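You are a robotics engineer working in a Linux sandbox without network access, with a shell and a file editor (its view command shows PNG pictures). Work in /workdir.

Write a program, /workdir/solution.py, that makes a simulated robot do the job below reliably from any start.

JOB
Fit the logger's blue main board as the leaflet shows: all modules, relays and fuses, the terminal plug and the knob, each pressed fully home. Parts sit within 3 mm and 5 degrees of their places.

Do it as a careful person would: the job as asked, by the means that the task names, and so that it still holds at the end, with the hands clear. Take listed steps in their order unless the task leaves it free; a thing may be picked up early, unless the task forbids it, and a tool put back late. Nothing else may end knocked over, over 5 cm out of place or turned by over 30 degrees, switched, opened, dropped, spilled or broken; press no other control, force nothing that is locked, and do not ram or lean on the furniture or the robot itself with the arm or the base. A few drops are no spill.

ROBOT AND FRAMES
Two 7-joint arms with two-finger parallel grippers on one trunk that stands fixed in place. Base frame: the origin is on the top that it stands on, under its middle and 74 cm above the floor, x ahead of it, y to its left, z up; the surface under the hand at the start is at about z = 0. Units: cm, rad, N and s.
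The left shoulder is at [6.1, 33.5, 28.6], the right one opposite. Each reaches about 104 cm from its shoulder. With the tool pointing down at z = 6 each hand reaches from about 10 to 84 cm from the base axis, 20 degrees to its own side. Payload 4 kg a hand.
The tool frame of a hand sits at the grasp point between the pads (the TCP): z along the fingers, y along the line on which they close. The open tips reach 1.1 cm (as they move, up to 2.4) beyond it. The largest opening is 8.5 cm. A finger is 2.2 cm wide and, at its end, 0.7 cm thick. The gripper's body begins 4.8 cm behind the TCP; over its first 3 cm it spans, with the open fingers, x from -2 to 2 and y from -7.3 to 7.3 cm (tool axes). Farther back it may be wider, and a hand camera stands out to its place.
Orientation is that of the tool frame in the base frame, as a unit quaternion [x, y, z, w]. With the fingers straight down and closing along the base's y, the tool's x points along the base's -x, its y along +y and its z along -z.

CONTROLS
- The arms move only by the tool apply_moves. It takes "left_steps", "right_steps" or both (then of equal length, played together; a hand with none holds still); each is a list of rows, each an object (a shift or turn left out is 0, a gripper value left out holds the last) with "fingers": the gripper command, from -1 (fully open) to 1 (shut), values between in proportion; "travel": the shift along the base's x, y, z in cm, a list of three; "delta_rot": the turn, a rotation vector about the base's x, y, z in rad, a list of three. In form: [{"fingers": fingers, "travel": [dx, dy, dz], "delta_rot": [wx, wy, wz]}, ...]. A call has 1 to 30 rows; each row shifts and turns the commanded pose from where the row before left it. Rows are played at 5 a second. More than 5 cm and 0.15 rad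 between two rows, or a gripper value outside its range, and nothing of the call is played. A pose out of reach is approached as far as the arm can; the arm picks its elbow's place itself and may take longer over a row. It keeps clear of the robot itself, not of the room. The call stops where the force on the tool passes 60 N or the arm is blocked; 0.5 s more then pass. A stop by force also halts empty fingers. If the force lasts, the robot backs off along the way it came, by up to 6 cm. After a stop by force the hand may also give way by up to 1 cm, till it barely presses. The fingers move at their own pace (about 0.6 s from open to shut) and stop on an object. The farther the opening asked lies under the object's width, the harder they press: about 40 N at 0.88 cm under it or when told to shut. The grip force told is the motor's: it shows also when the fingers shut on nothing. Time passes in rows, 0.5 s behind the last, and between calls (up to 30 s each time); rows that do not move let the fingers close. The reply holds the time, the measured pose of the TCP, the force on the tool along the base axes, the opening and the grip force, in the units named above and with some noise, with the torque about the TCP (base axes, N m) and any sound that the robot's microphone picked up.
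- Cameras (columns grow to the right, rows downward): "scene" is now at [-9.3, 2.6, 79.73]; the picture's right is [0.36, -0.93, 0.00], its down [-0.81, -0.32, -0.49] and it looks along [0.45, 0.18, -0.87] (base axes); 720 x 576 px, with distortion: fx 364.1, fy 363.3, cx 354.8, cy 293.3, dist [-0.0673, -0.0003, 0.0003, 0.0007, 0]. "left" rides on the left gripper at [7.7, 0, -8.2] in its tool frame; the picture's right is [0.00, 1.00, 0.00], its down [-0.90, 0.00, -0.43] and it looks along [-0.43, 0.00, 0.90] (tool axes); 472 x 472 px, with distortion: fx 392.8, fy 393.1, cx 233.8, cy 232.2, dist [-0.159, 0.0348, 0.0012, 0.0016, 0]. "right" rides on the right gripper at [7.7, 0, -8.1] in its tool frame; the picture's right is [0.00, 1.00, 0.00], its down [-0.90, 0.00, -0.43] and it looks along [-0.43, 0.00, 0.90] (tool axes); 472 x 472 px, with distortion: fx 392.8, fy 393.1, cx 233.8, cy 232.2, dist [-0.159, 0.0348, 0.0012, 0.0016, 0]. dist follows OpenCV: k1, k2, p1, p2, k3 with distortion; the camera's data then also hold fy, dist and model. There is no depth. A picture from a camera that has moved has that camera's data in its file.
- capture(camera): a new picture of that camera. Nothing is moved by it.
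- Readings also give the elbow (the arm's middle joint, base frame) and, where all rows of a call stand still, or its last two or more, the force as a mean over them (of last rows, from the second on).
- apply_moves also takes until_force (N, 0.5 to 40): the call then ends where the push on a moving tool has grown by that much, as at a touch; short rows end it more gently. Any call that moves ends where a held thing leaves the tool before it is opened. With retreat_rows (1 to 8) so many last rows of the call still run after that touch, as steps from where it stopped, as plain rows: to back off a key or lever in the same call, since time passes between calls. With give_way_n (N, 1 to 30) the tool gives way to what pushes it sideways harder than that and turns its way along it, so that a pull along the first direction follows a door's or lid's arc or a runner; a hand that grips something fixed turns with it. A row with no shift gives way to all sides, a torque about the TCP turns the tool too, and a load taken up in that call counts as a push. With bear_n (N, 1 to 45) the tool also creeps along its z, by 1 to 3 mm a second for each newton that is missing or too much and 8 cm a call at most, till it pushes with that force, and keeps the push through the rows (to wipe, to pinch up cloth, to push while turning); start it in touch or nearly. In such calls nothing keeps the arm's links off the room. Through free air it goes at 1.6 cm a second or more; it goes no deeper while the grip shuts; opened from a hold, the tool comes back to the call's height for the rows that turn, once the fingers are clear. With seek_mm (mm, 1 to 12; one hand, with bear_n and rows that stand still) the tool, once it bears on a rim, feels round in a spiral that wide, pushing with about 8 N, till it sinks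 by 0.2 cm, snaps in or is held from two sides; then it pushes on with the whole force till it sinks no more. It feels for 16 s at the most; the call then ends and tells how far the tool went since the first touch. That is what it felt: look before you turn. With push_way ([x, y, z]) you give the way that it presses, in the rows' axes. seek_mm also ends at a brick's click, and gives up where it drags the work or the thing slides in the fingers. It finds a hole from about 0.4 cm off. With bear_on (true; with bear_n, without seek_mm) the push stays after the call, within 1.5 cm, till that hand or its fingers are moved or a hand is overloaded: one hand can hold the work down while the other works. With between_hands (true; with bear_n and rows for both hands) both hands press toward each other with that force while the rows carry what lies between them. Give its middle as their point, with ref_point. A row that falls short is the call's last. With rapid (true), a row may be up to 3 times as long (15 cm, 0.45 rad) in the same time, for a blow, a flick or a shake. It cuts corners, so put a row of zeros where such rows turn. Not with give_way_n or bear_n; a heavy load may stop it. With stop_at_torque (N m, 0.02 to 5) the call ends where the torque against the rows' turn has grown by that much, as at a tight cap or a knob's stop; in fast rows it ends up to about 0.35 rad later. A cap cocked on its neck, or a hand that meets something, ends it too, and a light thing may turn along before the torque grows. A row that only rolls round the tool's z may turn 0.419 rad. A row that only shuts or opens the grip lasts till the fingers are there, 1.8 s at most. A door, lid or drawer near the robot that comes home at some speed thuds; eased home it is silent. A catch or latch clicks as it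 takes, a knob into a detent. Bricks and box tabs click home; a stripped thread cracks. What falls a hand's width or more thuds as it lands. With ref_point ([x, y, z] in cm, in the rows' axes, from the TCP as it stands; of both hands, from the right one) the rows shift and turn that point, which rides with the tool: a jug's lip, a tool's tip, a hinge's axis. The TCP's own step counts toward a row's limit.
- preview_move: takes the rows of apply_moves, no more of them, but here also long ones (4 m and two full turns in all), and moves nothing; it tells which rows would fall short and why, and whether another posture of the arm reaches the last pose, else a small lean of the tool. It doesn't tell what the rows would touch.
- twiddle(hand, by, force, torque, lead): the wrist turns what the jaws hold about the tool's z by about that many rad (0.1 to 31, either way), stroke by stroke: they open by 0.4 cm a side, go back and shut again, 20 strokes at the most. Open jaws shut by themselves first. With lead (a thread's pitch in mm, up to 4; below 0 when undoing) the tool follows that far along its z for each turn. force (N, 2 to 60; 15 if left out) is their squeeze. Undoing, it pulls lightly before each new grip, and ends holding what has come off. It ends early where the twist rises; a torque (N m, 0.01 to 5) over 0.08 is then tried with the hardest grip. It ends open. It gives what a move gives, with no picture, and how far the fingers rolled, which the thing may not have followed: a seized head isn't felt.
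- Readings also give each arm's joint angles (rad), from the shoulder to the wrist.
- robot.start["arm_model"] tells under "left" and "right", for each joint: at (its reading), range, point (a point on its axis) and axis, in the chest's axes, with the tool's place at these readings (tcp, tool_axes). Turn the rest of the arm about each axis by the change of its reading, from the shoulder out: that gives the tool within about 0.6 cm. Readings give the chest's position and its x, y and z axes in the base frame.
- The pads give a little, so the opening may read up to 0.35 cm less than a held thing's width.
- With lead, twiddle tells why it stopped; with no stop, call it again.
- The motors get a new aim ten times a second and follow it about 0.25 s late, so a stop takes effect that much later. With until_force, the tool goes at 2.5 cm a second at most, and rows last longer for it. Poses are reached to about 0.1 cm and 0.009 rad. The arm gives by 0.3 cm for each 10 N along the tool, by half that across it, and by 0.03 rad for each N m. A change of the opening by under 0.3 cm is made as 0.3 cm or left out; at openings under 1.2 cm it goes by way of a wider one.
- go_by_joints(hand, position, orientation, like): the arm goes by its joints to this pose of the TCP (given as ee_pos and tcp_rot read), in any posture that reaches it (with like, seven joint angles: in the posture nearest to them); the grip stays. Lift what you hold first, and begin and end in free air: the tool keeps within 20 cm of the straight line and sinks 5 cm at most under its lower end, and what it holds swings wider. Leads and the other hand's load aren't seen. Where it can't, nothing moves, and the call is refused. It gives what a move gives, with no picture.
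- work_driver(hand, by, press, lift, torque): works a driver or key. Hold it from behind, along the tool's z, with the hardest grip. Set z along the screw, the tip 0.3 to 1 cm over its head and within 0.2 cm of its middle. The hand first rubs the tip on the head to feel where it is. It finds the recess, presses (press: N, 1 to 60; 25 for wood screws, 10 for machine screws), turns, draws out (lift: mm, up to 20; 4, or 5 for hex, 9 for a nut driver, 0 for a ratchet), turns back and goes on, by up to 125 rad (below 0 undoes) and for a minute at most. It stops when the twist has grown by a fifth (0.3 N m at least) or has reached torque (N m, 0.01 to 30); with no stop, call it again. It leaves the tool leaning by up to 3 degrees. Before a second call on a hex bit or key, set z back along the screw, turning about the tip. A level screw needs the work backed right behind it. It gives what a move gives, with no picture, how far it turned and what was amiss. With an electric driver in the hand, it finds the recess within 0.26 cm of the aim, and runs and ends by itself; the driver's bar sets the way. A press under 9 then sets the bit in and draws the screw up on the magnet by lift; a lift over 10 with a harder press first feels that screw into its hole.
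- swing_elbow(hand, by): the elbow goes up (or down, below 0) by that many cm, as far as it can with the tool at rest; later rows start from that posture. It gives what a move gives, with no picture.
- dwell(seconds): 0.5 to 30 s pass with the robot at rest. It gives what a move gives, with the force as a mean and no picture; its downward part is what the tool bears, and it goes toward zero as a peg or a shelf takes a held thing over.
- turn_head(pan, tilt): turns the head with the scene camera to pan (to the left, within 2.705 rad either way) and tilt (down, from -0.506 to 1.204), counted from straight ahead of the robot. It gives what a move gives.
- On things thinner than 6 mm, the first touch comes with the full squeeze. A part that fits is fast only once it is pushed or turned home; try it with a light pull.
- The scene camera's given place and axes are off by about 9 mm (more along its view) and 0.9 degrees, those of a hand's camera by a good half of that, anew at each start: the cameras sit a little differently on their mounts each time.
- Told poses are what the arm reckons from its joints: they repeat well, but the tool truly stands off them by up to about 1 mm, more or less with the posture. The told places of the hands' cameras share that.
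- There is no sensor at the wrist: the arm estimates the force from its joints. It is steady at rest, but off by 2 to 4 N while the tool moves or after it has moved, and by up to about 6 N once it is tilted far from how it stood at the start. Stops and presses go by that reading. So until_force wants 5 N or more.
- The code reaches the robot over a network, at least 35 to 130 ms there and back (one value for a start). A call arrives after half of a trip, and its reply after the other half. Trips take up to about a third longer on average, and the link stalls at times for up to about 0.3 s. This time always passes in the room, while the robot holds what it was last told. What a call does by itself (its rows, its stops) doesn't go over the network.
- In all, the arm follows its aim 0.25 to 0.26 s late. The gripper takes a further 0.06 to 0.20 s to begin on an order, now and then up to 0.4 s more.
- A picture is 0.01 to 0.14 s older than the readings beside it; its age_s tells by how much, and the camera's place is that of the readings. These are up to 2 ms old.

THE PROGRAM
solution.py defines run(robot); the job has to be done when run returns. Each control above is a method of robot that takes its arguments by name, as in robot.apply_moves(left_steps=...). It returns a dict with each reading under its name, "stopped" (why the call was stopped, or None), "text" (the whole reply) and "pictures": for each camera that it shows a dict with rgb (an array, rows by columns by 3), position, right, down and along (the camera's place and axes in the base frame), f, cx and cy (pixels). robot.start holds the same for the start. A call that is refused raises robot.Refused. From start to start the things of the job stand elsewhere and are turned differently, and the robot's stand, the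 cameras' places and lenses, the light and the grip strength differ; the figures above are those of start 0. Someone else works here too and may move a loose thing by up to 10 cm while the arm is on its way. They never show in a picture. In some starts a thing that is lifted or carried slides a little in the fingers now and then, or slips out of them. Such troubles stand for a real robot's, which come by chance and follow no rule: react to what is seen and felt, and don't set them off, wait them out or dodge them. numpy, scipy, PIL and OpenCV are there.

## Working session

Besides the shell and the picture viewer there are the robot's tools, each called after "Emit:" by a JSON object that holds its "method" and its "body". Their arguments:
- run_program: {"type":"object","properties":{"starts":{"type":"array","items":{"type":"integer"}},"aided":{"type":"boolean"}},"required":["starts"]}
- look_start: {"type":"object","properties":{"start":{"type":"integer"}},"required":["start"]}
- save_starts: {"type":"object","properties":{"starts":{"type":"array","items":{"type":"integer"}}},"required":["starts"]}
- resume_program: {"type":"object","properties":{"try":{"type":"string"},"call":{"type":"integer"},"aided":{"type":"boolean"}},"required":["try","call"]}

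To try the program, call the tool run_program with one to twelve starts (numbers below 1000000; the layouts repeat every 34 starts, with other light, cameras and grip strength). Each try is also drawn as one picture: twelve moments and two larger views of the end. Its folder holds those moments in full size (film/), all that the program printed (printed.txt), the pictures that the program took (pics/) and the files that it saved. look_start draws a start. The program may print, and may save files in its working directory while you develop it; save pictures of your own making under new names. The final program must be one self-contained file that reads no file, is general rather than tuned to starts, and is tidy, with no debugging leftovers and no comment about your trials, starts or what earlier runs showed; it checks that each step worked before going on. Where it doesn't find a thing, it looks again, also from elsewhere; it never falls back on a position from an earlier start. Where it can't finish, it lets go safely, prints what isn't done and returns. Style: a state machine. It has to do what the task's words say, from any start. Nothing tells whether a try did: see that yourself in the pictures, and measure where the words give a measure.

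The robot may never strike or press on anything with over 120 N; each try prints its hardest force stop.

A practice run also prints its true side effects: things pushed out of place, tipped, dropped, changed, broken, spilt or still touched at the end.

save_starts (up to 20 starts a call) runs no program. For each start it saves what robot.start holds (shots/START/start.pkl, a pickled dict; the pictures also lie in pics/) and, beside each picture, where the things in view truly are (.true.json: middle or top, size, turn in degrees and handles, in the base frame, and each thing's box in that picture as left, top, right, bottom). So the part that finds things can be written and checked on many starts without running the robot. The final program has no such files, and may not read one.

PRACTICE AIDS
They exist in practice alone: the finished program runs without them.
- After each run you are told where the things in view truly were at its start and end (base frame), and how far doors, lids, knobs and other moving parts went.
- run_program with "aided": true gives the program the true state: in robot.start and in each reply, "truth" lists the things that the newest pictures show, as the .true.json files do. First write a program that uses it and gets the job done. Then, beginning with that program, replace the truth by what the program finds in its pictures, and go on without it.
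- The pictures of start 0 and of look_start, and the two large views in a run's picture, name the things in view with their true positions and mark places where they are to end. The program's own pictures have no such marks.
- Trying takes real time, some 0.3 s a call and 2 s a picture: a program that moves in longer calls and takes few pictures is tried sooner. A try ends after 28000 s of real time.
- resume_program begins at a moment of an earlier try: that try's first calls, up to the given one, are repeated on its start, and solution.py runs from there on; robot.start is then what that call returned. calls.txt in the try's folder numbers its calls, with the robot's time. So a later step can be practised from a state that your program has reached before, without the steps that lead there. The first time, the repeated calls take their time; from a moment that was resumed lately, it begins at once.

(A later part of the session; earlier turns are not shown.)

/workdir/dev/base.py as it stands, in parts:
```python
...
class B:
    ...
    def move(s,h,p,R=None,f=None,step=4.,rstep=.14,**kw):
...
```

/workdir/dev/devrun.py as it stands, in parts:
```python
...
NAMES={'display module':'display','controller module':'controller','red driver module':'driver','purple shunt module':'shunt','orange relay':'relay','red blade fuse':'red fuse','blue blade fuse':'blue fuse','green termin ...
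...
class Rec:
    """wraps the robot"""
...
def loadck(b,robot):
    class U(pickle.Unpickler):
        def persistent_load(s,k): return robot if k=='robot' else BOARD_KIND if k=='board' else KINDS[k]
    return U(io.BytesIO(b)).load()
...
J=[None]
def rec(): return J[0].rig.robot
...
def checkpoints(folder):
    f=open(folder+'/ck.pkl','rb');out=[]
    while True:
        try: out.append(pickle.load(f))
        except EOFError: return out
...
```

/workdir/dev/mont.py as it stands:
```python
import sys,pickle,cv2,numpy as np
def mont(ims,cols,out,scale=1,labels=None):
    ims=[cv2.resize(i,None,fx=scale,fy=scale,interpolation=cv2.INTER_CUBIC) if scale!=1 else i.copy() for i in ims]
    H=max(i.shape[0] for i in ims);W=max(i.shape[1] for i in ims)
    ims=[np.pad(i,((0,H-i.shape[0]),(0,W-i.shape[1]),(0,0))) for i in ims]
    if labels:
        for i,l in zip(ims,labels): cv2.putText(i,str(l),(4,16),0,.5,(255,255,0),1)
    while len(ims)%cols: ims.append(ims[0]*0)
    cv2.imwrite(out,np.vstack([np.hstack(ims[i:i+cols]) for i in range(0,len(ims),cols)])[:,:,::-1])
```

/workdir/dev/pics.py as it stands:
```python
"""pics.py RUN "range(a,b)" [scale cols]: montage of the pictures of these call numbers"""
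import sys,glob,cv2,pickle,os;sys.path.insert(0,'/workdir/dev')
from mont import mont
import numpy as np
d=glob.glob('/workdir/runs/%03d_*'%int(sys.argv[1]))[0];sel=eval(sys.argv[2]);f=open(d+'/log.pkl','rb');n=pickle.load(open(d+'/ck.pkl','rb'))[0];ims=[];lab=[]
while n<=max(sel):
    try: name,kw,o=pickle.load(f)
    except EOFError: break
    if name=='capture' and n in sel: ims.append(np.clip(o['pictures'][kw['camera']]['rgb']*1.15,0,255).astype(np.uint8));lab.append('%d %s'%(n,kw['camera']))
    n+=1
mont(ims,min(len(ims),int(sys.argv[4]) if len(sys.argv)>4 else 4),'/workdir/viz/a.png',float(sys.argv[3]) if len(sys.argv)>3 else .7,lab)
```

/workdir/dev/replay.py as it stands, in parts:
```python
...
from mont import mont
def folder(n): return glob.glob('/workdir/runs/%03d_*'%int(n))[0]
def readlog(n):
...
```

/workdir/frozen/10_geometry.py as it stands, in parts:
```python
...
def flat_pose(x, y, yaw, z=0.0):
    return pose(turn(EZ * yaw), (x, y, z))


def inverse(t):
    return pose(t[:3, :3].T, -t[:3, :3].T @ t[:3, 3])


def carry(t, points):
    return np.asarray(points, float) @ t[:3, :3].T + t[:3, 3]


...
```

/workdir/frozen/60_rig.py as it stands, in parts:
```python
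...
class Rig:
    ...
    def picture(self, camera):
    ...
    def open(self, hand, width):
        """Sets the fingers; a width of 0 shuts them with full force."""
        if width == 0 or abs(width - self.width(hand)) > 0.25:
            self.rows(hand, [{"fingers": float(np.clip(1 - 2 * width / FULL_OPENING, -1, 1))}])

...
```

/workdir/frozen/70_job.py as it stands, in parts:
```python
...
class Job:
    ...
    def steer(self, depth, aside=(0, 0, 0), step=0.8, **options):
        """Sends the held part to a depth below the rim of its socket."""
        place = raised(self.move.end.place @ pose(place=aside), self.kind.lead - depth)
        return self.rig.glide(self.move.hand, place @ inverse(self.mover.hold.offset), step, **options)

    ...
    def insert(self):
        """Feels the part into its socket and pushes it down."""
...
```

```bash
cd /workdir; grep -n -A14 "^\[insert\]" runs/013_start4/printed.txt | cut -c1-160 | head -150
```

```text
40:[insert] step 0 #109 pic 107 t 249 real 124 (robot 76)
41-   held [ 0.04  0.1   0.03  0.23 -0.5   0.04] sup 0.80 n 248 pic 110
42-   follow_board [-0.04  0.03  0.01 -0.05 -0.04  0.1 ] sup 0.69
43-     #111 rel [-0.02  0.01  1.56 -0.14 -0.28  0.22] F [0.4, -0.9, 0.3] w 2.41 {'until_force': 10}
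44-   held [ 0.02  0.03  0.01  0.19  0.4  -0.04] sup 0.80 n 251 pic 112
45-   follow_board [-0.    0.01  0.02 -0.08  0.18 -0.02] sup 0.57
46-     #113 rel [-0.06  0.    1.3  -0.38  0.28  0.18] F [0.4, -2.7, 0.1] w 2.41 {'until_force': 10}
47-     #114 rel [ 0.06  0.05  1.08  0.1  -0.39 -0.37] F [-0.6, -1.9, 1.1] w 2.41 {'until_force': 10}
48-     #115 rel [ 0.02 -0.06  0.98  0.1   0.09  0.12] F [1.1, -1.1, -0.4] w 2.41 {'until_force': 10}
49-     #116 apply_moves STOP stopped in row 16 (left hand): the force on the tool changed by as much as was asked; the commanded pose now lies on the row's lin
50-     #116 rel [0.03 0.04 0.67 0.19 0.17 0.12] F [0.9, -0.8, -0.3] w 2.41 {'until_force': np.float64(19.957945873003972)}
51-     #117 rel [-0.01 -0.05  1.59  0.1   0.09  0.12] F [-1.1, -2.4, -2.7] w 2.41 {'until_force': 10}
52-   held [-0.02 -0.01 -0.    0.64  0.77 -0.04] sup 0.76 n 237 pic 118
53-   follow_board [ 0.01 -0.03  0.01 -0.02 -0.05 -0.02] sup 0.59
54-     #119 rel [-0.02 -0.03  1.34 -0.07 -0.02  0.14] F [-1.0, -2.5, -1.5] w 2.41 {'until_force': 10}
--
83:[insert] step 0 #157 pic 153 t 337 real 171 (robot 114)
84-   held [ 0.07  0.    0.06  0.91 -0.54  0.21] sup 0.71 n 211 pic 158
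85-   follow_board [ 0.03  0.01 -0.04  0.03 -0.27 -0.04] sup 0.71
86-     #159 rel [-0.03  0.05  1.55 -0.16  0.33  0.06] F [1.2, -0.9, -1.7] w 2.41 {'until_force': 10}
87-   held [ 0.   -0.03  0.04  0.47  1.01  0.19] sup 0.79 n 237 pic 160
88-   follow_board [ 0.   -0.03  0.   -0.   -0.05  0.  ] sup 0.63
89-     #161 rel [ 0.06  0.01  1.37  0.05 -0.14 -0.05] F [1.5, 0.1, -0.9] w 2.41 {'until_force': 10}
90-     #162 rel [-0.01 -0.03  1.1  -0.03 -0.05 -0.12] F [1.6, -0.3, -0.1] w 2.41 {'until_force': 10}
91-     #163 rel [-0.04  0.03  0.93 -0.03 -0.05 -0.12] F [1.1, 0.2, -1.1] w 2.41 {'until_force': 10}
92-     #164 apply_moves STOP stopped in row 21 (left hand): the force on the tool changed by as much as was asked; the commanded pose now lies on the row's lin
93-     #164 heard snap
94-     #164 rel [ 0.01 -0.01  0.1   0.27 -0.55 -0.13] F [-0.7, -0.7, 1.6] w 2.41 {'until_force': np.float64(19.999784087660412)}
95-[verify] step 0 #166 pic 160 t 350 real 177 (robot 120)
96-   follow_board [-0.01 -0.06  0.05 -0.08  0.13 -0.04] sup 0.61
97-   is_home 0 True [-0.01  0.01 -0.04  0.31  1.26 -0.05] sup 0.91 n 534 pic 169
--
111:[insert] step 1 #189 pic 186 t 392 real 199 (robot 135)
112-   held [ 0.03  0.07  0.04  0.01 -0.54  0.2 ] sup 0.68 n 141 pic 190
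113-   follow_board [-0.    0.09 -0.09  0.14 -0.15  0.  ] sup 0.83
114-     #191 rel [-0.12 -0.01  1.59  0.4  -0.32  0.39] F [-0.6, -0.4, -1.0] w 1.68 {'until_force': 10}
115-   held [-0.03  0.02 -0.01 -0.03  0.29  0.11] sup 0.69 n 140 pic 192
116-   follow_board [ 0.03  0.01  0.02  0.04 -0.13  0.05] sup 0.72
117-     #193 rel [ 0.1   0.05  1.28  0.07  0.19 -0.25] F [-0.4, 0.2, 0.5] w 1.68 {'until_force': 10}
118-     #194 rel [-0.09  0.02  1.07  0.07  0.19 -0.25] F [-0.2, -2.0, 1.7] w 1.68 {'until_force': 10}
119-     #195 rel [ 0.08  0.02  0.99  0.04 -0.45  0.32] F [-0.9, -1.5, 1.6] w 1.68 {'until_force': 10}
120-     #196 heard snap
121-     #196 rel [ 0.01  0.05 -0.04  0.06  0.03  0.32] F [-2.1, -0.9, 18.1] w 1.68 {'until_force': np.float64(19.99956807040453)}
122-     #197 rel [ 0.01  0.05 -0.04  0.06  0.03  0.23] F [-0.9, -2.4, 8.0] w 1.68 
123-     #198 rel [ 0.01  0.05 -0.04  0.06 -0.13  0.23] F [-0.4, -3.4, 2.5] w 1.68 
124-[verify] step 1 #200 pic 192 t 407 real 206 (robot 142)
125-   follow_board [-0.04 -0.02  0.08  0.04  0.12  0.01] sup 0.64
--
145:[insert] step 2 #234 pic 232 t 481 real 247 (robot 167)
146-   held [ 0.05  0.02 -0.01 -0.02  0.75  0.09] sup 0.54 n 153 pic 235
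147-   follow_board [ 0.01 -0.04 -0.03  0.07 -0.03 -0.13] sup 0.74
148-     #236 rel [ 0.02  0.01  1.6   0.14 -0.21 -0.12] F [1.1, 0.7, -0.3] w 2.0 {'until_force': 10}
149-   held [-0.01 -0.03 -0.02 -0.08  0.26  0.03] sup 0.55 n 151 pic 237
150-   follow_board [ 0.04  0.01  0.01 -0.16  0.07 -0.05] sup 0.67
151-     #238 rel [ 0.   -0.03  1.33  0.14 -0.32 -0.1 ] F [1.0, -0.1, -0.2] w 2.0 {'until_force': 10}
152-     #239 rel [-0.02  0.02  1.1   0.25  0.24  0.31] F [1.1, -0.4, 0.5] w 2.0 {'until_force': 10}
153-     #240 rel [ 0.02 -0.03  0.93 -0.4   0.27 -0.17] F [1.9, 0.0, 0.3] w 2.0 {'until_force': 10}
154-     #241 heard snap
155-     #241 rel [ 0.01  0.01 -0.01 -0.24  0.1  -0.18] F [-1.3, -2.7, 15.1] w 2.0 {'until_force': np.float64(19.999759742924933)}
156-     #242 rel [ 0.01  0.   -0.01 -0.24  0.1  -0.18] F [0.3, -0.8, 6.7] w 2.0 
157-     #243 rel [ 0.01  0.   -0.01 -0.24  0.1  -0.18] F [1.1, 0.1, 2.5] w 2.0 
158-[verify] step 2 #245 pic 237 t 496 real 254 (robot 174)
159-   follow_board [-0.01  0.04  0.01  0.12 -0.01  0.03] sup 0.68
--
174:[insert] step 3 #272 pic 269 t 548 real 279 (robot 192)
175-   held [-0.01 -0.11  0.    0.14  0.01 -0.28] sup 0.71 n 96 pic 273
176-   follow_board [-0.04  0.04 -0.04 -0.06  0.2   0.08] sup 0.82
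177-     #274 rel [-0.01 -0.07  1.56 -0.17  0.01 -0.07] F [-1.1, 1.5, -0.2] w 2.2 {'until_force': 10}
178-   held [ 0.01 -0.02  0.02  0.11  0.24 -0.18] sup 0.85 n 112 pic 275
179-   follow_board [ 0.02 -0.    0.    0.01 -0.09  0.02] sup 0.75
180-     #276 rel [-0.01 -0.03  1.34 -0.02  0.11  0.08] F [-1.2, 1.0, -0.4] w 2.2 {'until_force': 10}
181-     #277 rel [ 0.   -0.01  1.08  0.55  0.09 -0.37] F [-0.5, 0.3, -0.3] w 2.2 {'until_force': 10}
182-     #278 rel [ 0.01 -0.02  0.96 -0.02  0.11  0.2 ] F [-0.2, -1.4, -0.5] w 2.2 {'until_force': 10}
183-     #279 apply_moves STOP stopped in row 15 (left hand): the force on the tool changed by as much as was asked; the commanded pose now lies on the row's li
184-     #279 rel [ 0.05  0.07  0.68 -0.27 -0.22  0.2 ] F [-0.5, 1.0, 0.9] w 2.2 {'until_force': np.float64(19.99997600064798)}
185-     #280 rel [ 0.03 -0.05  1.55 -0.15 -0.22  0.2 ] F [-1.2, -1.6, -1.8] w 2.2 {'until_force': 10}
186-   held [-0.01  0.02  0.   -0.02  0.38  0.06] sup 0.83 n 112 pic 281
187-   follow_board [ 0.    0.01  0.01  0.   -0.01 -0.  ] sup 0.75
188-     #282 rel [-0.07 -0.06  1.31  0.13  0.33  0.03] F [0.2, -2.5, -0.2] w 2.2 {'until_force': 10}
--
211:[insert] step 4 #317 pic 314 t 625 real 317 (robot 224)
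212-   held [ 0.03 -0.02  0.   -0.09  0.04  0.07] sup 0.83 n 106 pic 318
213-   follow_board [ 0.07  0.    0.03  0.03 -0.01 -0.08] sup 0.67
214-     #319 rel [ 0.03 -0.05  1.63 -0.11  0.15 -0.04] F [0.9, -2.1, -1.0] w 2.79 {'until_force': 10}
215-   held [ 0.01 -0.04  0.    0.06 -0.01 -0.11] sup 0.79 n 101 pic 320
216-   follow_board [ 0.01  0.01  0.03  0.01  0.04 -0.  ] sup 0.63
217-     #321 rel [-0.01  0.01  1.32  0.01 -0.24  0.02] F [1.6, -1.7, -0.3] w 2.79 {'until_force': 10}
218-     #322 rel [-0.01 -0.03  1.08 -0.08  0.24  0.04] F [1.5, -2.4, 0.2] w 2.79 {'until_force': 10}
219-     #323 rel [ 0.01 -0.01  0.98 -0.1  -0.23  0.02] F [1.2, -2.9, 0.6] w 2.79 {'until_force': 10}
220-     #324 heard snap
221-     #324 rel [-0.02  0.03 -0.02 -0.56 -0.05  0.22] F [-1.7, -4.7, 18.2] w 2.79 {'until_force': np.float64(18.87689574586271)}
222-     #325 rel [-0.02  0.04 -0.02 -0.34 -0.09  0.11] F [-0.1, -2.9, 7.2] w 2.79 
223-     #326 rel [-0.01  0.05 -0.02 -0.1  -0.23  0.02] F [0.5, -2.2, 2.4] w 2.79 
224-[verify] step 4 #328 pic 320 t 640 real 326 (robot 232)
225-   follow_board [-0.   -0.02 -0.04  0.    0.04  0.03] sup 0.60
--
257:[insert] step 5 #390 pic 382 t 780 real 408 (robot 287)
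258-   held [ 0.01 -0.04 -0.02  0.02  1.53 -0.02] sup 0.83 n 80 pic 391
259-   follow_board [ 0.02  0.03  0.07  0.1  -0.09 -0.06] sup 0.73
260-     #392 rel [ 0.05 -0.07  1.57  0.05 -0.34 -0.08] F [0.2, -1.5, 0.5] w 2.79 {'until_force': 10}
261-   held [-0.01 -0.01 -0.    0.02  0.06 -0.04] sup 0.57 n 43 pic 393
262-   follow_board [ 0.02  0.    0.02 -0.01 -0.05  0.06] sup 0.81
263-     #394 rel [-0.03  0.06  1.32  0.2   0.21  0.46] F [0.2, -0.8, 0.1] w 2.79 {'until_force': 10}
264-     #395 rel [-0.04  0.04  1.12 -0.38  0.31 -0.15] F [-0.3, -1.4, 0.4] w 2.79 {'until_force': 10}
265-     #396 rel [ 0.02  0.    0.94  0.17 -0.41 -0.08] F [1.1, -2.0, 1.3] w 2.79 {'until_force': 10}
266-     #397 heard snap
267-     #397 rel [ 0.01 -0.18 -0.17 -0.3  -0.39 -0.08] F [-3.8, -4.2, 13.0] w 2.79 {'until_force': np.float64(18.376184032476317)}
268-     #398 rel [ 0.01 -0.17 -0.17 -0.19 -0.39 -0.08] F [-3.0, -3.2, 6.1] w 2.79 
269-[verify] step 5 #400 pic 393 t 794 real 417 (robot 296)
270-   follow_board [-0.01  0.01 -0.02  0.04  0.02 -0.03] sup 0.63
271-   is_home 5 True [-0.   -0.04 -0.06 -1.23 -0.11 -0.18] sup 0.80 n 156 pic 402
--
285:[insert] step 6 #427 pic 424 t 848 real 439 (robot 314)
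286-   held [ 0.06  0.12  0.03 -0.35 -0.29  0.38] sup 0.91 n 109 pic 428
287-   follow_board [ 0.01 -0.1  -0.13 -0.19 -0.07  0.04] sup 0.74
288-     #429 rel [-0.03  0.06  1.41  0.05 -0.15 -0.25] F [3.7, -1.8, 2.3] w 1.92 {'until_force': 10}
289-   held [-0.02 -0.01 -0.03 -0.17  0.31  0.24] sup 0.95 n 112 pic 430
290-   follow_board [ 0.01 -0.02  0.03 -0.07 -0.   -0.01] sup 0.67
291-     #431 rel [ 0.02 -0.06  1.26 -0.13 -0.08  0.13] F [2.5, -1.3, 1.3] w 1.92 {'until_force': 10}
292-     #432 rel [-0.01  0.    1.01 -0.13 -0.08  0.13] F [1.7, -0.8, 0.7] w 1.92 {'until_force': 10}
293-     #433 rel [-0.02 -0.02  0.8  -0.13 -0.08  0.13] F [0.9, -1.2, 1.6] w 1.92 {'until_force': 10}
294-     #434 heard snap
295-     #434 rel [ 0.06  0.02 -0.07 -0.49  0.09 -0.15] F [1.8, -1.3, 10.0] w 1.92 {'until_force': np.float64(17.865878027335945)}
296-     #435 rel [ 0.06  0.02 -0.07 -0.23  0.11 -0.04] F [1.9, -0.5, 6.3] w 1.92 
297-[verify] step 6 #437 pic 430 t 861 real 448 (robot 323)
298-   follow_board [-0.05  0.05 -0.   -0.01 -0.   -0.  ] sup 0.78
299-   is_home 6 True [-0.02  0.02 -0.05  1.85 -0.26 -0.26] sup 0.78 n 93 pic 440
--
313:[insert] step 7 #462 pic 459 t 909 real 474 (robot 344)
314-   held [-0.01 -0.   -0.01 -0.17 -0.15  0.28] sup 0.74 n 48 pic 463
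315-   follow_board [-0.01  0.02  0.04  0.04 -0.11  0.06] sup 0.86
316-     #464 rel [ 0.02 -0.03  1.48  0.05 -0.15 -0.17] F [0.2, -1.4, 0.5] w 1.92 {'until_force': 10}
317-   held [ 0.02  0.    0.01 -0.02 -0.35  0.03] sup 0.70 n 46 pic 465
318-   follow_board [ 0.    0.01  0.06  0.04 -0.25  0.04] sup 0.90
319-     #466 rel [-0.03  0.02  1.27 -0.21 -0.14  0.37] F [0.9, -0.7, 0.5] w 1.92 {'until_force': 10}
320-     #467 rel [ 0.01 -0.04  0.95 -0.19  0.35 -0.21] F [0.1, -0.7, 0.7] w 1.92 {'until_force': 10}
321-     #468 rel [ 0.   -0.02  0.86  0.15 -0.23 -0.1 ] F [-0.5, -1.3, 1.2] w 1.92 {'until_force': 10}
322-     #469 heard snap
323-     #469 rel [-0.07 -0.    0.07 -0.46 -0.01  0.07] F [1.1, -4.0, 15.6] w 1.92 {'until_force': np.float64(16.48998241546319)}
324-     #470 rel [-0.08  0.    0.07 -0.1   0.03 -0.08] F [0.5, -2.1, 8.1] w 1.92 
325-     #471 rel [-0.07  0.    0.08  0.15 -0.08 -0.03] F [0.3, -1.5, 4.0] w 1.92 
326-[verify] step 7 #473 pic 465 t 923 real 486 (robot 356)
327-   follow_board [ 0.03 -0.06 -0.11 -0.07  0.29 -0.07] sup 0.71
--
359:[insert] step 8 #524 pic 523 t 1019 real 534 (robot 392)
360-   held [ 0.03 -0.01  0.03  0.05 -0.16 -0.06] sup 0.57 n 43 pic 525
361-   follow_board [-0.03  0.12 -0.03  0.31  0.08  0.07] sup 0.74
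362-     #526 rel [-0.02  0.05  1.64 -0.01  0.05 -0.02] F [0.1, -0.9, 0.9] w 2.44 {'until_force': 10}
363-   held [ 0.03 -0.01  0.03 -0.01  0.45  0.02] sup 0.67 n 51 pic 527
364-   follow_board [ 0.02  0.01 -0.    0.06  0.06  0.01] sup 0.67
```

```bash
cd /workdir; grep -n "SETBACK\|heard\|^\[next_step" runs/015_start0/printed.txt | cut -c1-160 | head -70; echo; grep -n "SETBACK\|heard\|^\[next_step" runs/015_start1/printed.txt | cut -c1-160 | head -70
```

```text
26:[next_step] step None #76 pic 76 t 175 real 105 (robot 63)
30:  !! SETBACK in inspect step 0 #82: it can't be made out
112:  !! SETBACK in insert step 0 #163: the part does not go into its socket
199:  !! SETBACK in insert step 0 #248: the part does not go into its socket
285:  !! SETBACK in insert step 0 #332: the part does not go into its socket
310:  !! SETBACK in line_up step 0 #368: the board is not where it was
352:     #417 heard snap
358:[next_step] step 0 #423 pic 423 t 605 real 338 (robot 268)
437:  !! SETBACK in insert step 1 #498: the part does not go into its socket
523:  !! SETBACK in insert step 1 #582: the part does not go into its socket
560:     #625 heard snap
566:[next_step] step 1 #632 pic 632 t 849 real 480 (robot 388)
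645:  !! SETBACK in insert step 2 #704: the part does not go into its socket
732:  !! SETBACK in insert step 2 #785: the part does not go into its socket
820:  !! SETBACK in insert step 2 #867: the part does not go into its socket
908:  !! SETBACK in insert step 2 #951: the part does not go into its socket
989:     #1030 heard snap
995:[next_step] step 2 #1037 pic 1037 t 1312 real 760 (robot 622)
1004:  !! SETBACK in pick step 3 #1051: there is no room for the fingers
1015:  !! SETBACK in pick step 3 #1064: there is no room for the fingers
1026:  !! SETBACK in pick step 3 #1077: there is no room for the fingers
1036:  !! SETBACK in pick step 3 #1090: there is no room for the fingers
1046:  !! SETBACK in pick step 3 #1103: there is no room for the fingers
1056:  !! SETBACK in pick step 3 #1116: there is no room for the fingers
1067:  !! SETBACK in pick step 3 #1129: there is no room for the fingers
1077:  !! SETBACK in pick step 3 #1142: there is no room for the fingers
1088:  !! SETBACK in pick step 3 #1155: there is no room for the fingers
1098:  !! SETBACK in pick step 3 #1168: there is no room for the fingers
1108:  !! SETBACK in pick step 3 #1181: there is no room for the fingers
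1118:  !! SETBACK in pick step 3 #1194: there is no room for the fingers
1128:  !! SETBACK in pick step 3 #1207: there is no room for the fingers
1138:  !! SETBACK in pick step 3 #1220: there is no room for the fingers
1148:  !! SETBACK in pick step 3 #1233: there is no room for the fingers

29:[next_step] step None #91 pic 91 t 201 real 114 (robot 73)
108:  !! SETBACK in insert step 0 #169: the part does not go into its socket
195:  !! SETBACK in insert step 0 #259: the part does not go into its socket
202:  !! SETBACK in set_down step 0 #265: it has slipped out of the fingers
283:  !! SETBACK in insert step 0 #347: the part does not go into its socket
369:  !! SETBACK in insert step 0 #431: the part does not go into its socket
455:  !! SETBACK in insert step 0 #513: the part does not go into its socket
473:  !! SETBACK in pick step 0 #540: it has slipped out of the fingers
554:  !! SETBACK in insert step 0 #621: the part does not go into its socket
640:  !! SETBACK in insert step 0 #705: the part does not go into its socket
721:     #786 heard snap
727:[next_step] step 0 #793 pic 793 t 999 real 552 (robot 462)
731:  !! SETBACK in inspect step 1 #820: it can't be made out
811:  !! SETBACK in insert step 1 #914: the part does not go into its socket
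898:  !! SETBACK in insert step 1 #1003: the part does not go into its socket
902:  !! SETBACK in carry step 1 #1006: it has slipped out of the fingers
907:  !! SETBACK in inspect step 1 #1018: it can't be made out
913:  !! SETBACK in inspect step 1 #1029: it can't be made out
994:  !! SETBACK in insert step 1 #1106: the part does not go into its socket
1080:  !! SETBACK in insert step 1 #1188: the part does not go into its socket
1166:  !! SETBACK in insert step 1 #1274: the part does not go into its socket
1252:  !! SETBACK in insert step 1 #1359: the part does not go into its socket
1338:  !! SETBACK in insert step 1 #1443: the part does not go into its socket
1424:  !! SETBACK in insert step 1 #1527: the part does not go into its socket
1510:  !! SETBACK in insert step 1 #1617: the part does not go into its socket
1596:  !! SETBACK in insert step 1 #1706: the part does not go into its socket
1599:  !! SETBACK in recover step 1 #1707: it has slipped out of the fingers
```

```bash
cd /workdir; cat dev/use_dev.sh dev/lib.py solution.py dev/build.py; head -c 1500 runs/015_start0/calls.txt; sed -n 108,120p runs/015_start0/calls.txt | cut -c1-200; ls runs/015_start0 | head
```

```text
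rm -rf /workdir/frozen; cp -r /workdir/src /workdir/frozen
printf 'import sys,os\nos.environ["SRC"]="/workdir/frozen"\nsys.path.insert(0,"/workdir/dev")\nfrom devrun import run\n' > /workdir/solution.py
import glob,os
def load(ns,upto='99'):
    for f in sorted(glob.glob(os.environ.get('SRC','/workdir/src')+'/*.py')):
        if os.path.basename(f)[:2]<=upto: exec(compile(open(f).read(),f,'exec'),ns)
import sys,os
os.environ["SRC"]="/workdir/frozen"
sys.path.insert(0,"/workdir/dev")
from devrun import run
import glob
parts=[open(f).read().rstrip('\n') for f in sorted(glob.glob('/workdir/src/*.py'))]
open('/workdir/solution.py','w').write(parts[0]+'\n\n'+'\n\n\n'.join(parts[1:])+'\n')
1 1.6 s turn_head
2 1.7 s capture
3 3.9 s turn_head
4 4.0 s capture
5 5.7 s turn_head
6 5.7 s capture
7 12.5 s go_by_joints
8 15.9 s go_by_joints
9 19.4 s go_by_joints
10 22.3 s go_by_joints
11 25.2 s go_by_joints
12 28.1 s go_by_joints
13 29.7 s turn_head
14 29.8 s capture
15 32.0 s turn_head
16 32.1 s capture
17 33.7 s turn_head
18 33.8 s capture
19 39.1 s go_by_joints
20 39.2 s capture
21 43.1 s go_by_joints
22 46.1 s go_by_joints
23 46.2 s capture
24 49.6 s go_by_joints
25 52.0 s go_by_joints
26 52.0 s capture
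27 56.0 s go_by_joints
28 58.9 s go_by_joints
29 59.0 s capture
30 62.8 s go_by_joints
31 65.6 s go_by_joints
32 68.4 s go_by_joints
33 71.4 s go_by_joints
34 71.5 s capture
35 75.7 s go_by_joints
36 75.8 s capture
37 80.2 s go_by_joints
38 83.8 s go_by_joints
39 83.9 s capture
40 87.9 s go_by_joints
41 91.2 s go_by_joints
42 94.3 s go_by_joints
43 94.4 s capture
44 98.4 s go_by_joints
45 101.4 s go_by_joints
46 104.5 s go_by_joints
47 106.2 s go_by_joints
48 107.8 s turn_head
49 107.9 s capture
50 110.1 s turn_head
51 110.2 s capture
52 111.8 s turn_head
53 111.9 s capture
54 116.6 s go_by_joints
55 118.8 s go_by_joints
56 118.9 s capture
57 127.2 s go_by_joints
58 127.3 s capture
59 135.5 s go_by_joints
60 138.0 s go_by_joints
61 138.1 s capture
62 146.5 s go_by_joints
63 146.6 s capture
64 152.3 s go_by_joints
65 152.4 s capture
66 159.0 s go_by_joints
67 160.7 s go_by_joints
68 160.8 s capture
69 164.4 s go_by_joints
70 165.9 s go_by_joints
71 166.0 s capture
72108 237.1 s go_by_joints
109 237.2 s capture
110 239.5 s apply_moves
111 239.6 s capture
112 240.5 s apply_moves
113 243.4 s apply_moves
114 244.1 s apply_moves
115 245.1 s apply_moves
116 245.9 s apply_moves
117 246.7 s apply_moves
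118 247.5 s apply_moves
119 248.3 s apply_moves
120 249.0 s apply_moves
calls.txt
ck.pkl
film
film.png
log.pkl
pics
printed.txt
solution.py
```

```bash
cd /workdir; cat >> dev/devrun.py <<'E'
def attach(robot,folder,call,state=None):
    n,name,pics,b=[c for c in checkpoints('/workdir/runs/'+folder) if c[0]==call and state in(None,c[1])][0]
    r=Rec(robot);r.n=n;r.pics=pics;job=loadck(b,r);J[0]=job
    return job,name
def true_of(name,near=None):
    T=[t for t in rec().truth if NAMES.get(t['name'])==name]
    return None if not T else T[0] if near is None else min(T,key=lambda t:np.linalg.norm(t['centre']-near))
E
python3 - <<'E'
import re
s=open('/workdir/dev/replay.py').read()
s=s.replace("def folder(n): return glob.glob('/workdir/runs/%03d_*'%int(n))[0]","def folder(n): return glob.glob('/workdir/runs/%03d_*'%int(n) if '_' not in str(n) else '/workdir/runs/%03d_start%s'%(int(n.split('_')[0]),n.split('_')[1]))[0]")
open('/workdir/dev/replay.py','w').write(s)
s=open('/workdir/dev/pics.py').read()
s=s.replace("d=glob.glob('/workdir/runs/%03d_*'%int(sys.argv[1]))[0];","n=sys.argv[1];d=glob.glob('/workdir/runs/%03d_*'%int(n) if '_' not in str(n) else '/workdir/runs/%03d_start%s'%(int(n.split('_')[0]),n.split('_')[1]))[0];")
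open('/workdir/dev/pics.py','w').write(s)
E
cat > solution.py <<'E'
import sys,os
os.environ["SRC"]="/workdir/frozen"
sys.path.insert(0,"/workdir/dev")
from devrun import *
import devrun
def run(robot):
    job,_=attach(robot,'015_start0',112)
    rig=job.rig;hand=job.move.hand
    def tr():
        rig.picture(hand);t=true_of('display');b=true_of('board')
        if t and b:
            B=flat_pose(*b['centre'][:2],np.radians(b['yaw']));p=carry(inverse(B),t['centre'])-np.array([STEPS[0][1],STEPS[0][2],0])
            print('        TRUE rel',np.round(p,3),'yaw',t['yaw']-b['yaw'],'tilt',t['tilt'], 'raw',t['centre'],b['centre'],b['yaw'])
    tr()
    for aside in [(0,0.3,0),(0,0.2,0),(0,0.12,0),(0.25,0,0),(0,-0.15,0),(0,0,0)]:
        print('ASIDE',aside)
        job.steer(-0.3,aside);tr()
        for depth in np.arange(0,1.5,0.1):
            job.steer(depth,aside,0.05)
            f=rig.reply[hand+'_contact_force'][2]
            if depth>0.25: tr()
            if f>(14 if any(aside) else 25) or rig.snapped: break
        if rig.snapped: break
        job.steer(-0.3,aside)
E
```

```text
(no output)
```

Emit:
{"method": "resume_program", "body": {"try": "015_start0", "call": 112, "aided": true}}

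```text
start 0: the program ran to its end; ended at 281 s after 56 calls; force stops 0; side effects: display module is still touched; picture: runs/016_start0/film.png
truly, at the start (base frame, cm): blue main board middle [40.9, 26.6, 2.1], turned -145.0 degrees; display module middle [41.2, 56.6, 0.9], turned 70.0 degrees; controller module middle [37.1, 46.5, 0.9], turned -58.0 degrees; red driver module middle [31.3, 4.8, 1.4], turned 144.0 degrees; purple shunt module middle [6.7, 23.6, 1.0], turned 62.0 degrees; orange relay middle [28.9, 38.0, 1.1], turned -173.0 degrees; orange relay middle [18.2, 17.8, 1.1], turned 158.0 degrees; red blade fuse middle [63.8, 32.3, 0.2], turned -11.0 degrees; blue blade fuse middle [50.7, 40.8, 0.2], turned 107.0 degrees; green terminal plug middle [23.5, 20.7, 0.8], turned 40.0 degrees; silver knob middle [18.3, 29.8, 0.9], turned -160.0 degrees; logger leaflet middle [51.6, 1.3, 13.3], turned -137.0 degrees; fuse stand middle [59.4, 48.8, 0.6], turned -135.0 degrees
truly, at the end (base frame, cm): blue main board middle [40.9, 26.6, 2.1], turned -145.0 degrees; display module middle [48.2, 27.0, 3.0], turned -145.0 degrees; controller module middle [37.1, 46.5, 0.9], turned -58.0 degrees; red driver module middle [31.3, 4.8, 1.4], turned 144.0 degrees; purple shunt module middle [6.7, 23.6, 1.0], turned 62.0 degrees; orange relay middle [28.9, 38.0, 1.1], turned -173.0 degrees; orange relay middle [18.2, 17.8, 1.1], turned 158.0 degrees; red blade fuse middle [63.8, 32.3, 0.2], turned -11.0 degrees; blue blade fuse middle [50.7, 40.8, 0.2], turned 107.0 degrees; green terminal plug middle [23.5, 20.7, 0.8], turned 40.0 degrees; silver knob middle [18.3, 29.8, 0.9], turned -160.0 degrees; fuse stand middle [59.4, 48.8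, 0.6], turned -135.0 degrees; logger leaflet middle [51.6, 1.3, 13.3], turned -137.0 degrees
.8] [40.9, 26.6, 2.1] -145.0
     #141 rel [ 0.05  0.25  0.72  0.26  0.14 -0.02] F [-1.5, 0.4, 14.4] w 2.4 
        TRUE rel [0.1  0.22 3.8 ] yaw 0.0 tilt 0 raw [48.2, 26.8, 3.8] [40.9, 26.6, 2.1] -145.0
     #143 rel [ 0.04  0.15  1.11  0.05 -0.15  0.01] F [0.9, 1.5, 0.9] w 2.4 
ASIDE (0, 0.12, 0)
     #144 rel [ 0.03  0.16  1.11  0.09 -0.04  0.01] F [0.9, 1.5, 0.9] w 2.4 
        TRUE rel [0.1  0.22 4.2 ] yaw 0.0 tilt 0 raw [48.2, 26.8, 4.2] [40.9, 26.6, 2.1] -145.0
     #146 rel [ 0.06  0.14  0.83  0.09 -0.04 -0.13] F [1.0, 1.7, 0.6] w 2.4 
     #147 rel [ 0.01  0.03  0.76 -0.06 -0.11  0.01] F [-0.8, 2.6, 3.3] w 2.4 
     #148 rel [ 0.01  0.03  0.76 -0.06 -0.11  0.01] F [-1.1, 2.7, 4.2] w 2.4 
     #149 rel [-0.01  0.03  0.65 -0.16 -0.08  0.01] F [-1.0, 2.8, 4.6] w 2.4 
        TRUE rel [-0.01  0.06  3.7 ] yaw 0.0 tilt 0 raw [48.2, 27.0, 3.7] [40.9, 26.6, 2.1] -145.0
     #151 rel [-0.    0.02  0.57 -0.06 -0.11  0.01] F [-1.2, 2.9, 5.5] w 2.4 
        TRUE rel [-0.01  0.06  3.7 ] yaw 0.0 tilt 0 raw [48.2, 27.0, 3.7] [40.9, 26.6, 2.1] -145.0
     #153 rel [-0.    0.02  0.55 -0.06 -0.11  0.01] F [-1.5, 2.8, 6.8] w 2.4 
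        TRUE rel [-0.01  0.06  3.6 ] yaw 0.0 tilt 0 raw [48.2, 27.0, 3.6] [40.9, 26.6, 2.1] -145.0
     #155 rel [-0.    0.02  0.52 -0.06 -0.11  0.01] F [-2.0, 3.1, 8.2] w 2.4 
        TRUE rel [-0.01  0.06  3.6 ] yaw 0.0 tilt 0 raw [48.2, 27.0, 3.6] [40.9, 26.6, 2.1] -145.0
     #157 rel [-0.    0.02  0.5  -0.06 -0.11  0.01] F [-2.2, 3.2, 8.8] w 2.4 
        TRUE rel [-0.01  0.06  3.6 ] yaw 0.0 tilt 0 raw [48.2, 27.0, 3.6] [40.9, 26.6, 2.1] -145.0
     #159 rel [-0.01  0.    0.39 -0.06 -0.11  0.01] F [-2.3, 3.2, 9.4] w 2.4 
        TRUE rel [-0.01  0.06  3.5 ] yaw 0.0 tilt 0 raw [48.2, 27.0, 3.5] [40.9, 26.6, 2.1] -145.0
     #161 rel [-0.02  0.01  0.36 -0.06 -0.11  0.01] F [-2.8, 3.3, 10.8] w 2.4 
        TRUE rel [-0.01  0.06  3.4 ] yaw 0.0 tilt 0 raw [48.2, 27.0, 3.4] [40.9, 26.6, 2.1] -145.0
     #163 rel [-0.02  0.02  0.29 -0.02 -0.01  0.01] F [-1.9, 3.9, 12.4] w 2.4 
        TRUE rel [-0.01  0.06  3.4 ] yaw 0.0 tilt 0 raw [48.2, 27.0, 3.4] [40.9, 26.6, 2.1] -145.0
     #165 rel [-0.02  0.02  0.26 -0.06 -0.11  0.01] F [-3.1, 3.2, 13.0] w 2.4 
        TRUE rel [-0.01  0.06  3.4 ] yaw 0.0 tilt 0 raw [48.2, 27.0, 3.4] [40.9, 26.6, 2.1] -145.0
     #167 heard snap
     #167 rel [ 0.    0.   -0.08 -0.02 -0.01  0.01] F [-1.1, 3.7, 7.8] w 2.4 
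        TRUE rel [-0.01  0.06  3.  ] yaw 0.0 tilt 0 raw [48.2, 27.0, 3.0] [40.9, 26.6, 2.1] -145.0
```

```bash
cd /workdir; cut -c1-110 runs/016_start0/printed.txt | head -50
```

```text
        TRUE rel [0.13 0.08 4.1 ] yaw 0.0 tilt 0 raw [48.1, 26.9, 4.1] [40.9, 26.6, 2.1] -145.0
ASIDE (0, 0.3, 0)
     #114 rel [ 0.07  0.31  0.96  0.09 -0.04 -0.13] F [0.4, 1.0, 0.1] w 2.4 
        TRUE rel [0.08 0.36 4.1 ] yaw 0.0 tilt 0 raw [48.3, 26.7, 4.1] [40.9, 26.6, 2.1] -145.0
     #116 rel [ 0.06  0.29  0.73  0.05 -0.15  0.01] F [1.1, 1.3, 1.3] w 2.4 
     #117 rel [0.04 0.3  0.72 0.12 0.07 0.01] F [0.5, 1.7, 3.7] w 2.4 
     #118 rel [0.04 0.3  0.72 0.12 0.07 0.01] F [-0.3, 1.9, 6.0] w 2.4 
     #119 rel [ 0.04  0.31  0.72  0.26  0.14 -0.02] F [-0.9, 1.9, 8.0] w 2.4 
        TRUE rel [0.08 0.36 3.8 ] yaw 0.0 tilt 0 raw [48.3, 26.7, 3.8] [40.9, 26.6, 2.1] -145.0
     #121 rel [ 0.04  0.31  0.71  0.26  0.14 -0.02] F [-1.4, 2.0, 10.3] w 2.4 
        TRUE rel [0.08 0.36 3.8 ] yaw 0.0 tilt 0 raw [48.3, 26.7, 3.8] [40.9, 26.6, 2.1] -145.0
     #123 rel [ 0.04  0.31  0.71  0.37  0.11 -0.02] F [-2.1, 2.2, 12.4] w 2.4 
        TRUE rel [0.08 0.36 3.8 ] yaw 0.0 tilt 0 raw [48.3, 26.7, 3.8] [40.9, 26.6, 2.1] -145.0
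     #125 rel [ 0.04  0.31  0.71  0.26  0.14 -0.02] F [-2.7, 2.2, 14.5] w 2.4 
        TRUE rel [0.08 0.36 3.8 ] yaw 0.0 tilt 0 raw [48.3, 26.7, 3.8] [40.9, 26.6, 2.1] -145.0
     #127 rel [ 0.05  0.31  1.03  0.05 -0.15  0.01] F [0.8, 0.6, -0.6] w 2.4 
ASIDE (0, 0.2, 0)
     #128 rel [ 0.01  0.21  0.99  0.05 -0.15  0.01] F [0.7, 0.0, -0.3] w 2.4 
        TRUE rel [0.02 0.28 4.1 ] yaw 0.0 tilt 0 raw [48.3, 26.8, 4.1] [40.9, 26.6, 2.1] -145.0
     #130 rel [ 0.02  0.24  0.77  0.05 -0.15  0.01] F [1.1, 0.0, 0.7] w 2.4 
     #131 rel [-0.01  0.26  0.73  0.09 -0.04  0.01] F [1.5, -0.3, 2.5] w 2.4 
     #132 rel [ 0.06  0.24  0.73  0.09 -0.04  0.01] F [1.5, -0.1, 3.7] w 2.4 
     #133 rel [ 0.06  0.24  0.73  0.12  0.07 -0.02] F [0.8, 0.0, 5.9] w 2.4 
        TRUE rel [0.1  0.22 3.8 ] yaw 0.0 tilt 0 raw [48.2, 26.8, 3.8] [40.9, 26.6, 2.1] -145.0
     #135 rel [ 0.05  0.25  0.72  0.26  0.14 -0.02] F [0.3, 0.0, 8.0] w 2.4 
        TRUE rel [0.1  0.22 3.8 ] yaw 0.0 tilt 0 raw [48.2, 26.8, 3.8] [40.9, 26.6, 2.1] -145.0
     #137 rel [ 0.05  0.25  0.72  0.26  0.14 -0.02] F [-0.3, 0.2, 10.1] w 2.4 
        TRUE rel [0.1  0.22 3.8 ] yaw 0.0 tilt 0 raw [48.2, 26.8, 3.8] [40.9, 26.6, 2.1] -145.0
     #139 rel [ 0.05  0.25  0.72  0.26  0.14 -0.02] F [-1.0, 0.3, 12.4] w 2.4 
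        TRUE rel [0.1  0.22 3.8 ] yaw 0.0 tilt 0 raw [48.2, 26.8, 3.8] [40.9, 26.6, 2.1] -145.0
     #141 rel [ 0.05  0.25  0.72  0.26  0.14 -0.02] F [-1.5, 0.4, 14.4] w 2.4 
        TRUE rel [0.1  0.22 3.8 ] yaw 0.0 tilt 0 raw [48.2, 26.8, 3.8] [40.9, 26.6, 2.1] -145.0
     #143 rel [ 0.04  0.15  1.11  0.05 -0.15  0.01] F [0.9, 1.5, 0.9] w 2.4 
ASIDE (0, 0.12, 0)
     #144 rel [ 0.03  0.16  1.11  0.09 -0.04  0.01] F [0.9, 1.5, 0.9] w 2.4 
        TRUE rel [0.1  0.22 4.2 ] yaw 0.0 tilt 0 raw [48.2, 26.8, 4.2] [40.9, 26.6, 2.1] -145.0
     #146 rel [ 0.06  0.14  0.83  0.09 -0.04 -0.13] F [1.0, 1.7, 0.6] w 2.4 
     #147 rel [ 0.01  0.03  0.76 -0.06 -0.11  0.01] F [-0.8, 2.6, 3.3] w 2.4 
     #148 rel [ 0.01  0.03  0.76 -0.06 -0.11  0.01] F [-1.1, 2.7, 4.2] w 2.4 
     #149 rel [-0.01  0.03  0.65 -0.16 -0.08  0.01] F [-1.0, 2.8, 4.6] w 2.4 
        TRUE rel [-0.01  0.06  3.7 ] yaw 0.0 tilt 0 raw [48.2, 27.0, 3.7] [40.9, 26.6, 2.1] -145.0
     #151 rel [-0.    0.02  0.57 -0.06 -0.11  0.01] F [-1.2, 2.9, 5.5] w 2.4 
        TRUE rel [-0.01  0.06  3.7 ] yaw 0.0 tilt 0 raw [48.2, 27.0, 3.7] [40.9, 26.6, 2.1] -145.0
     #153 rel [-0.    0.02  0.55 -0.06 -0.11  0.01] F [-1.5, 2.8, 6.8] w 2.4 
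        TRUE rel [-0.01  0.06  3.6 ] yaw 0.0 tilt 0 raw [48.2, 27.0, 3.6] [40.9, 26.6, 2.1] -145.0
     #155 rel [-0.    0.02  0.52 -0.06 -0.11  0.01] F [-2.0, 3.1, 8.2] w 2.4 
        TRUE rel [-0.01  0.06  3.6 ] yaw 0.0 tilt 0 raw [48.2, 27.0, 3.6] [40.9, 26.6, 2.1] -145.0
     #157 rel [-0.    0.02  0.5  -0.06 -0.11  0.01] F [-2.2, 3.2, 8.8] w 2.4 
        TRUE rel [-0.01  0.06  3.6 ] yaw 0.0 tilt 0 raw [48.2, 27.0, 3.6] [40.9, 26.6, 2.1] -145.0
     #159 rel [-0.01  0.    0.39 -0.06 -0.11  0.01] F [-2.3, 3.2, 9.4] w 2.4 
```

```bash
cd /workdir; grep -v " rel " runs/015_start0/printed.txt | awk '/#332/,/#423/' | cut -c1-190;  grep -v " rel " runs/015_start0/printed.txt | awk '/#1030 /,/#1064/' | cut -c1-190
```

```text
  !! SETBACK in insert step 0 #332: the part does not go into its socket
[recover] step 0 #332 pic 308 t 471 real 272 (robot 209)
[carry] step 0 #334 pic 334 t 472 real 273 (robot 210)
[set_down] step 0 #335 pic 334 t 475 real 275 (robot 212)
   held [-0.02 -0.05  0.08 -0.25  0.33 -0.24] sup 0.82 n 222 pic 336
     #339 apply_moves STOP stopped in row 9 (left hand): FORCE
[inspect] step 0 #341 pic 336 t 485 real 280 (robot 216)
   measure display (46.00 56.92 -0.05 y-90.2 t0.1) g114.0 q0.78 s0.78 n877 sc0.78 lead 8.18 TRUE d[ 0.1   0.02 -0.02] y-90 t0 pic 350
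   settle table (46.00 56.92 -0.04 y-90.2 t0.0)  TRUE d[ 0.1   0.02 -0.01] y-90 t0
[plan] step 0 #350 pic 350 t 499 real 286 (robot 222)
   plan left w2.36 0>0 board (48.24 27.01 2.13 y-145.2 t0.3) cost 2.0
[pick] step 0 #351 pic 351 t 499 real 287 (robot 222)
   confirm True (45.96 56.85 -0.10 y-90.3 t0.0)  TRUE d[ 0.06 -0.05 -0.06] y-90 t0 pic 358
     #362 shut w 2.40 F [1.1, 1.4, 3.0]
   held [ 0.    0.07 -0.01  0.17  0.43 -0.1 ] sup 0.84 n 241 pic 364
[carry] step 0 #364 pic 364 t 524 real 296 (robot 231)
[line_up] step 0 #365 pic 364 t 526 real 297 (robot 232)
   held [ 0.09  0.05  0.04  0.16  0.99 -0.16] sup 0.83 n 243 pic 366
   follow_board [ 0.16  0.04 -0.08 -0.38 -0.14  0.23] sup 0.56
   held [ 0.08  0.05  0.04  0.21  1.38 -0.09] sup 0.83 n 241 pic 368
   follow_board None sup 0.41
  !! SETBACK in line_up step 0 #368: the board is not where it was
[recover] step 0 #368 pic 368 t 529 real 300 (robot 234)
[carry] step 0 #370 pic 370 t 531 real 302 (robot 235)
[set_down] step 0 #371 pic 370 t 534 real 303 (robot 237)
   held [-0.    0.08 -0.03  0.16  0.58 -0.14] sup 0.86 n 245 pic 372
     #375 apply_moves STOP stopped in row 11 (left hand): FORCE
[inspect] step 0 #377 pic 372 t 544 real 308 (robot 241)
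   measure display (46.03 57.03 -0.04 y-89.6 t0.4) g94.1 q0.68 s0.70 n776 sc0.69 lead 10.23 TRUE d[ 0.12 -0.06 -0.  ] y-90 t0 pic 386
   settle table (46.02 57.03 -0.02 y-89.6 t0.0)  TRUE d[ 0.12 -0.07  0.01] y-90 t0
[plan] step 0 #386 pic 386 t 559 real 315 (robot 246)
   plan left w2.36 0>0 board (48.39 27.10 2.07 y-145.0 t0.3) cost 1.7
[pick] step 0 #387 pic 387 t 559 real 317 (robot 247)
   confirm True (46.01 56.99 -0.06 y-89.7 t0.0)  TRUE d[ 0.11 -0.11 -0.03] y-90 t0 pic 392
     #396 shut w 2.40 F [0.8, 1.1, 1.0]
   held [0.01 0.07 0.05 0.09 0.42 0.03] sup 0.84 n 238 pic 398
[carry] step 0 #398 pic 398 t 577 real 323 (robot 253)
[line_up] step 0 #399 pic 398 t 579 real 324 (robot 254)
   held [ 0.08  0.02  0.06  0.02  0.63 -0.09] sup 0.78 n 226 pic 400
   follow_board [ 0.01  0.01  0.05 -0.16  0.05  0.08] sup 0.58
   held [ 0.11  0.05  0.09  0.14  1.43 -0.04] sup 0.81 n 237 pic 402
   follow_board [-0.07 -0.01 -0.02  0.17  0.   -0.26] sup 0.45
[insert] step 0 #403 pic 402 t 583 real 327 (robot 257)
     #404 apply_moves STOP stopped in row 12 (left hand): FORCE
   rim
     #417 heard snap
[verify] step 0 #420 pic 402 t 602 real 337 (robot 267)
   follow_board [-0.1  -0.12 -0.04  0.34 -0.18 -0.11] sup 0.79
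   height 0 -0.05 -0.05 g50.6 q0.68 s0.77 n456 sc0.72 | -0.05 g50.6 q0.68 s0.79 n468 sc0.73 | 0.59 g9.6 q-0.03 s0.17 n107 sc0.07 pic 423
[next_step] step 0 #423 pic 423 t 605 real 338 (robot 268)
     #1030 heard snap
[verify] step 2 #1033 pic 1011 t 1308 real 758 (robot 621)
   follow_board [ 0.03  0.03 -0.02 -0.02 -0.31  0.12] sup 0.79
   height 2 -0.03 -0.03 g19.3 q0.47 s0.79 n553 sc0.63 | 0.33 g12.9 q0.20 s0.51 n355 sc0.36 | 0.72 g4.9 q-0.19 s0.35 n259 sc0.06 pic 1037
[next_step] step 2 #1037 pic 1037 t 1312 real 760 (robot 622)
[find] step 3 #1037 pic 1037 t 1312 real 760 (robot 622)
[inspect] step 3 #1037 pic 1037 t 1312 real 760 (robot 622)
   measure shunt (6.72 23.54 -0.06 y61.9 t0.3) g37.4 q0.83 s0.84 n356 sc0.84 lead 6.35 TRUE d[ 0.02 -0.06 -0.08] y62 t0 pic 1047
   settle table (6.71 23.53 -0.02 y62.0 t0.0)  TRUE d[ 0.01 -0.07 -0.05] y62 t0
[plan] step 3 #1047 pic 1047 t 1333 real 767 (robot 628)
   plan right w2.20 30l>30l table (22.00 7.00 0.00 y45.0 t0.0) cost 3.1
[pick] step 3 #1048 pic 1048 t 1333 real 772 (robot 629)
   confirm True (6.62 23.59 -0.09 y61.9 t0.0)  TRUE d[-0.08 -0.01 -0.11] y62 t0 pic 1051
  !! SETBACK in pick step 3 #1051: there is no room for the fingers
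[recover] step 3 #1051 pic 1051 t 1340 real 773 (robot 630)
   board ('(44.19 -3.62 -0.00 y44.9 t0.0)', 'g370.4 q-0.05 s0.27 n495 sc0.11', ' TRUE d[  3.29 -30.22   0.05] y-145 t0')
[find] step 3 #1053 pic 1053 t 1341 real 776 (robot 631)
[inspect] step 3 #1053 pic 1053 t 1341 real 776 (robot 631)
   measure shunt (6.73 23.57 -0.08 y61.7 t0.2) g35.3 q0.80 s0.82 n382 sc0.81 lead 9.25 TRUE d[ 0.02 -0.03 -0.1 ] y62 t0 pic 1060
   settle table (6.75 23.54 -0.02 y61.8 t0.0)  TRUE d[ 0.05 -0.06 -0.04] y62 t0
[plan] step 3 #1060 pic 1060 t 1353 real 781 (robot 635)
   plan right w2.20 30l>30l table (22.00 7.00 0.00 y45.0 t0.0) cost 3.0
[pick] step 3 #1061 pic 1061 t 1353 real 785 (robot 636)
   confirm True (6.71 23.58 -0.10 y61.9 t0.0)  TRUE d[ 0.01 -0.02 -0.12] y62 t0 pic 1064
  !! SETBACK in pick step 3 #1064: there is no room for the fingers
```

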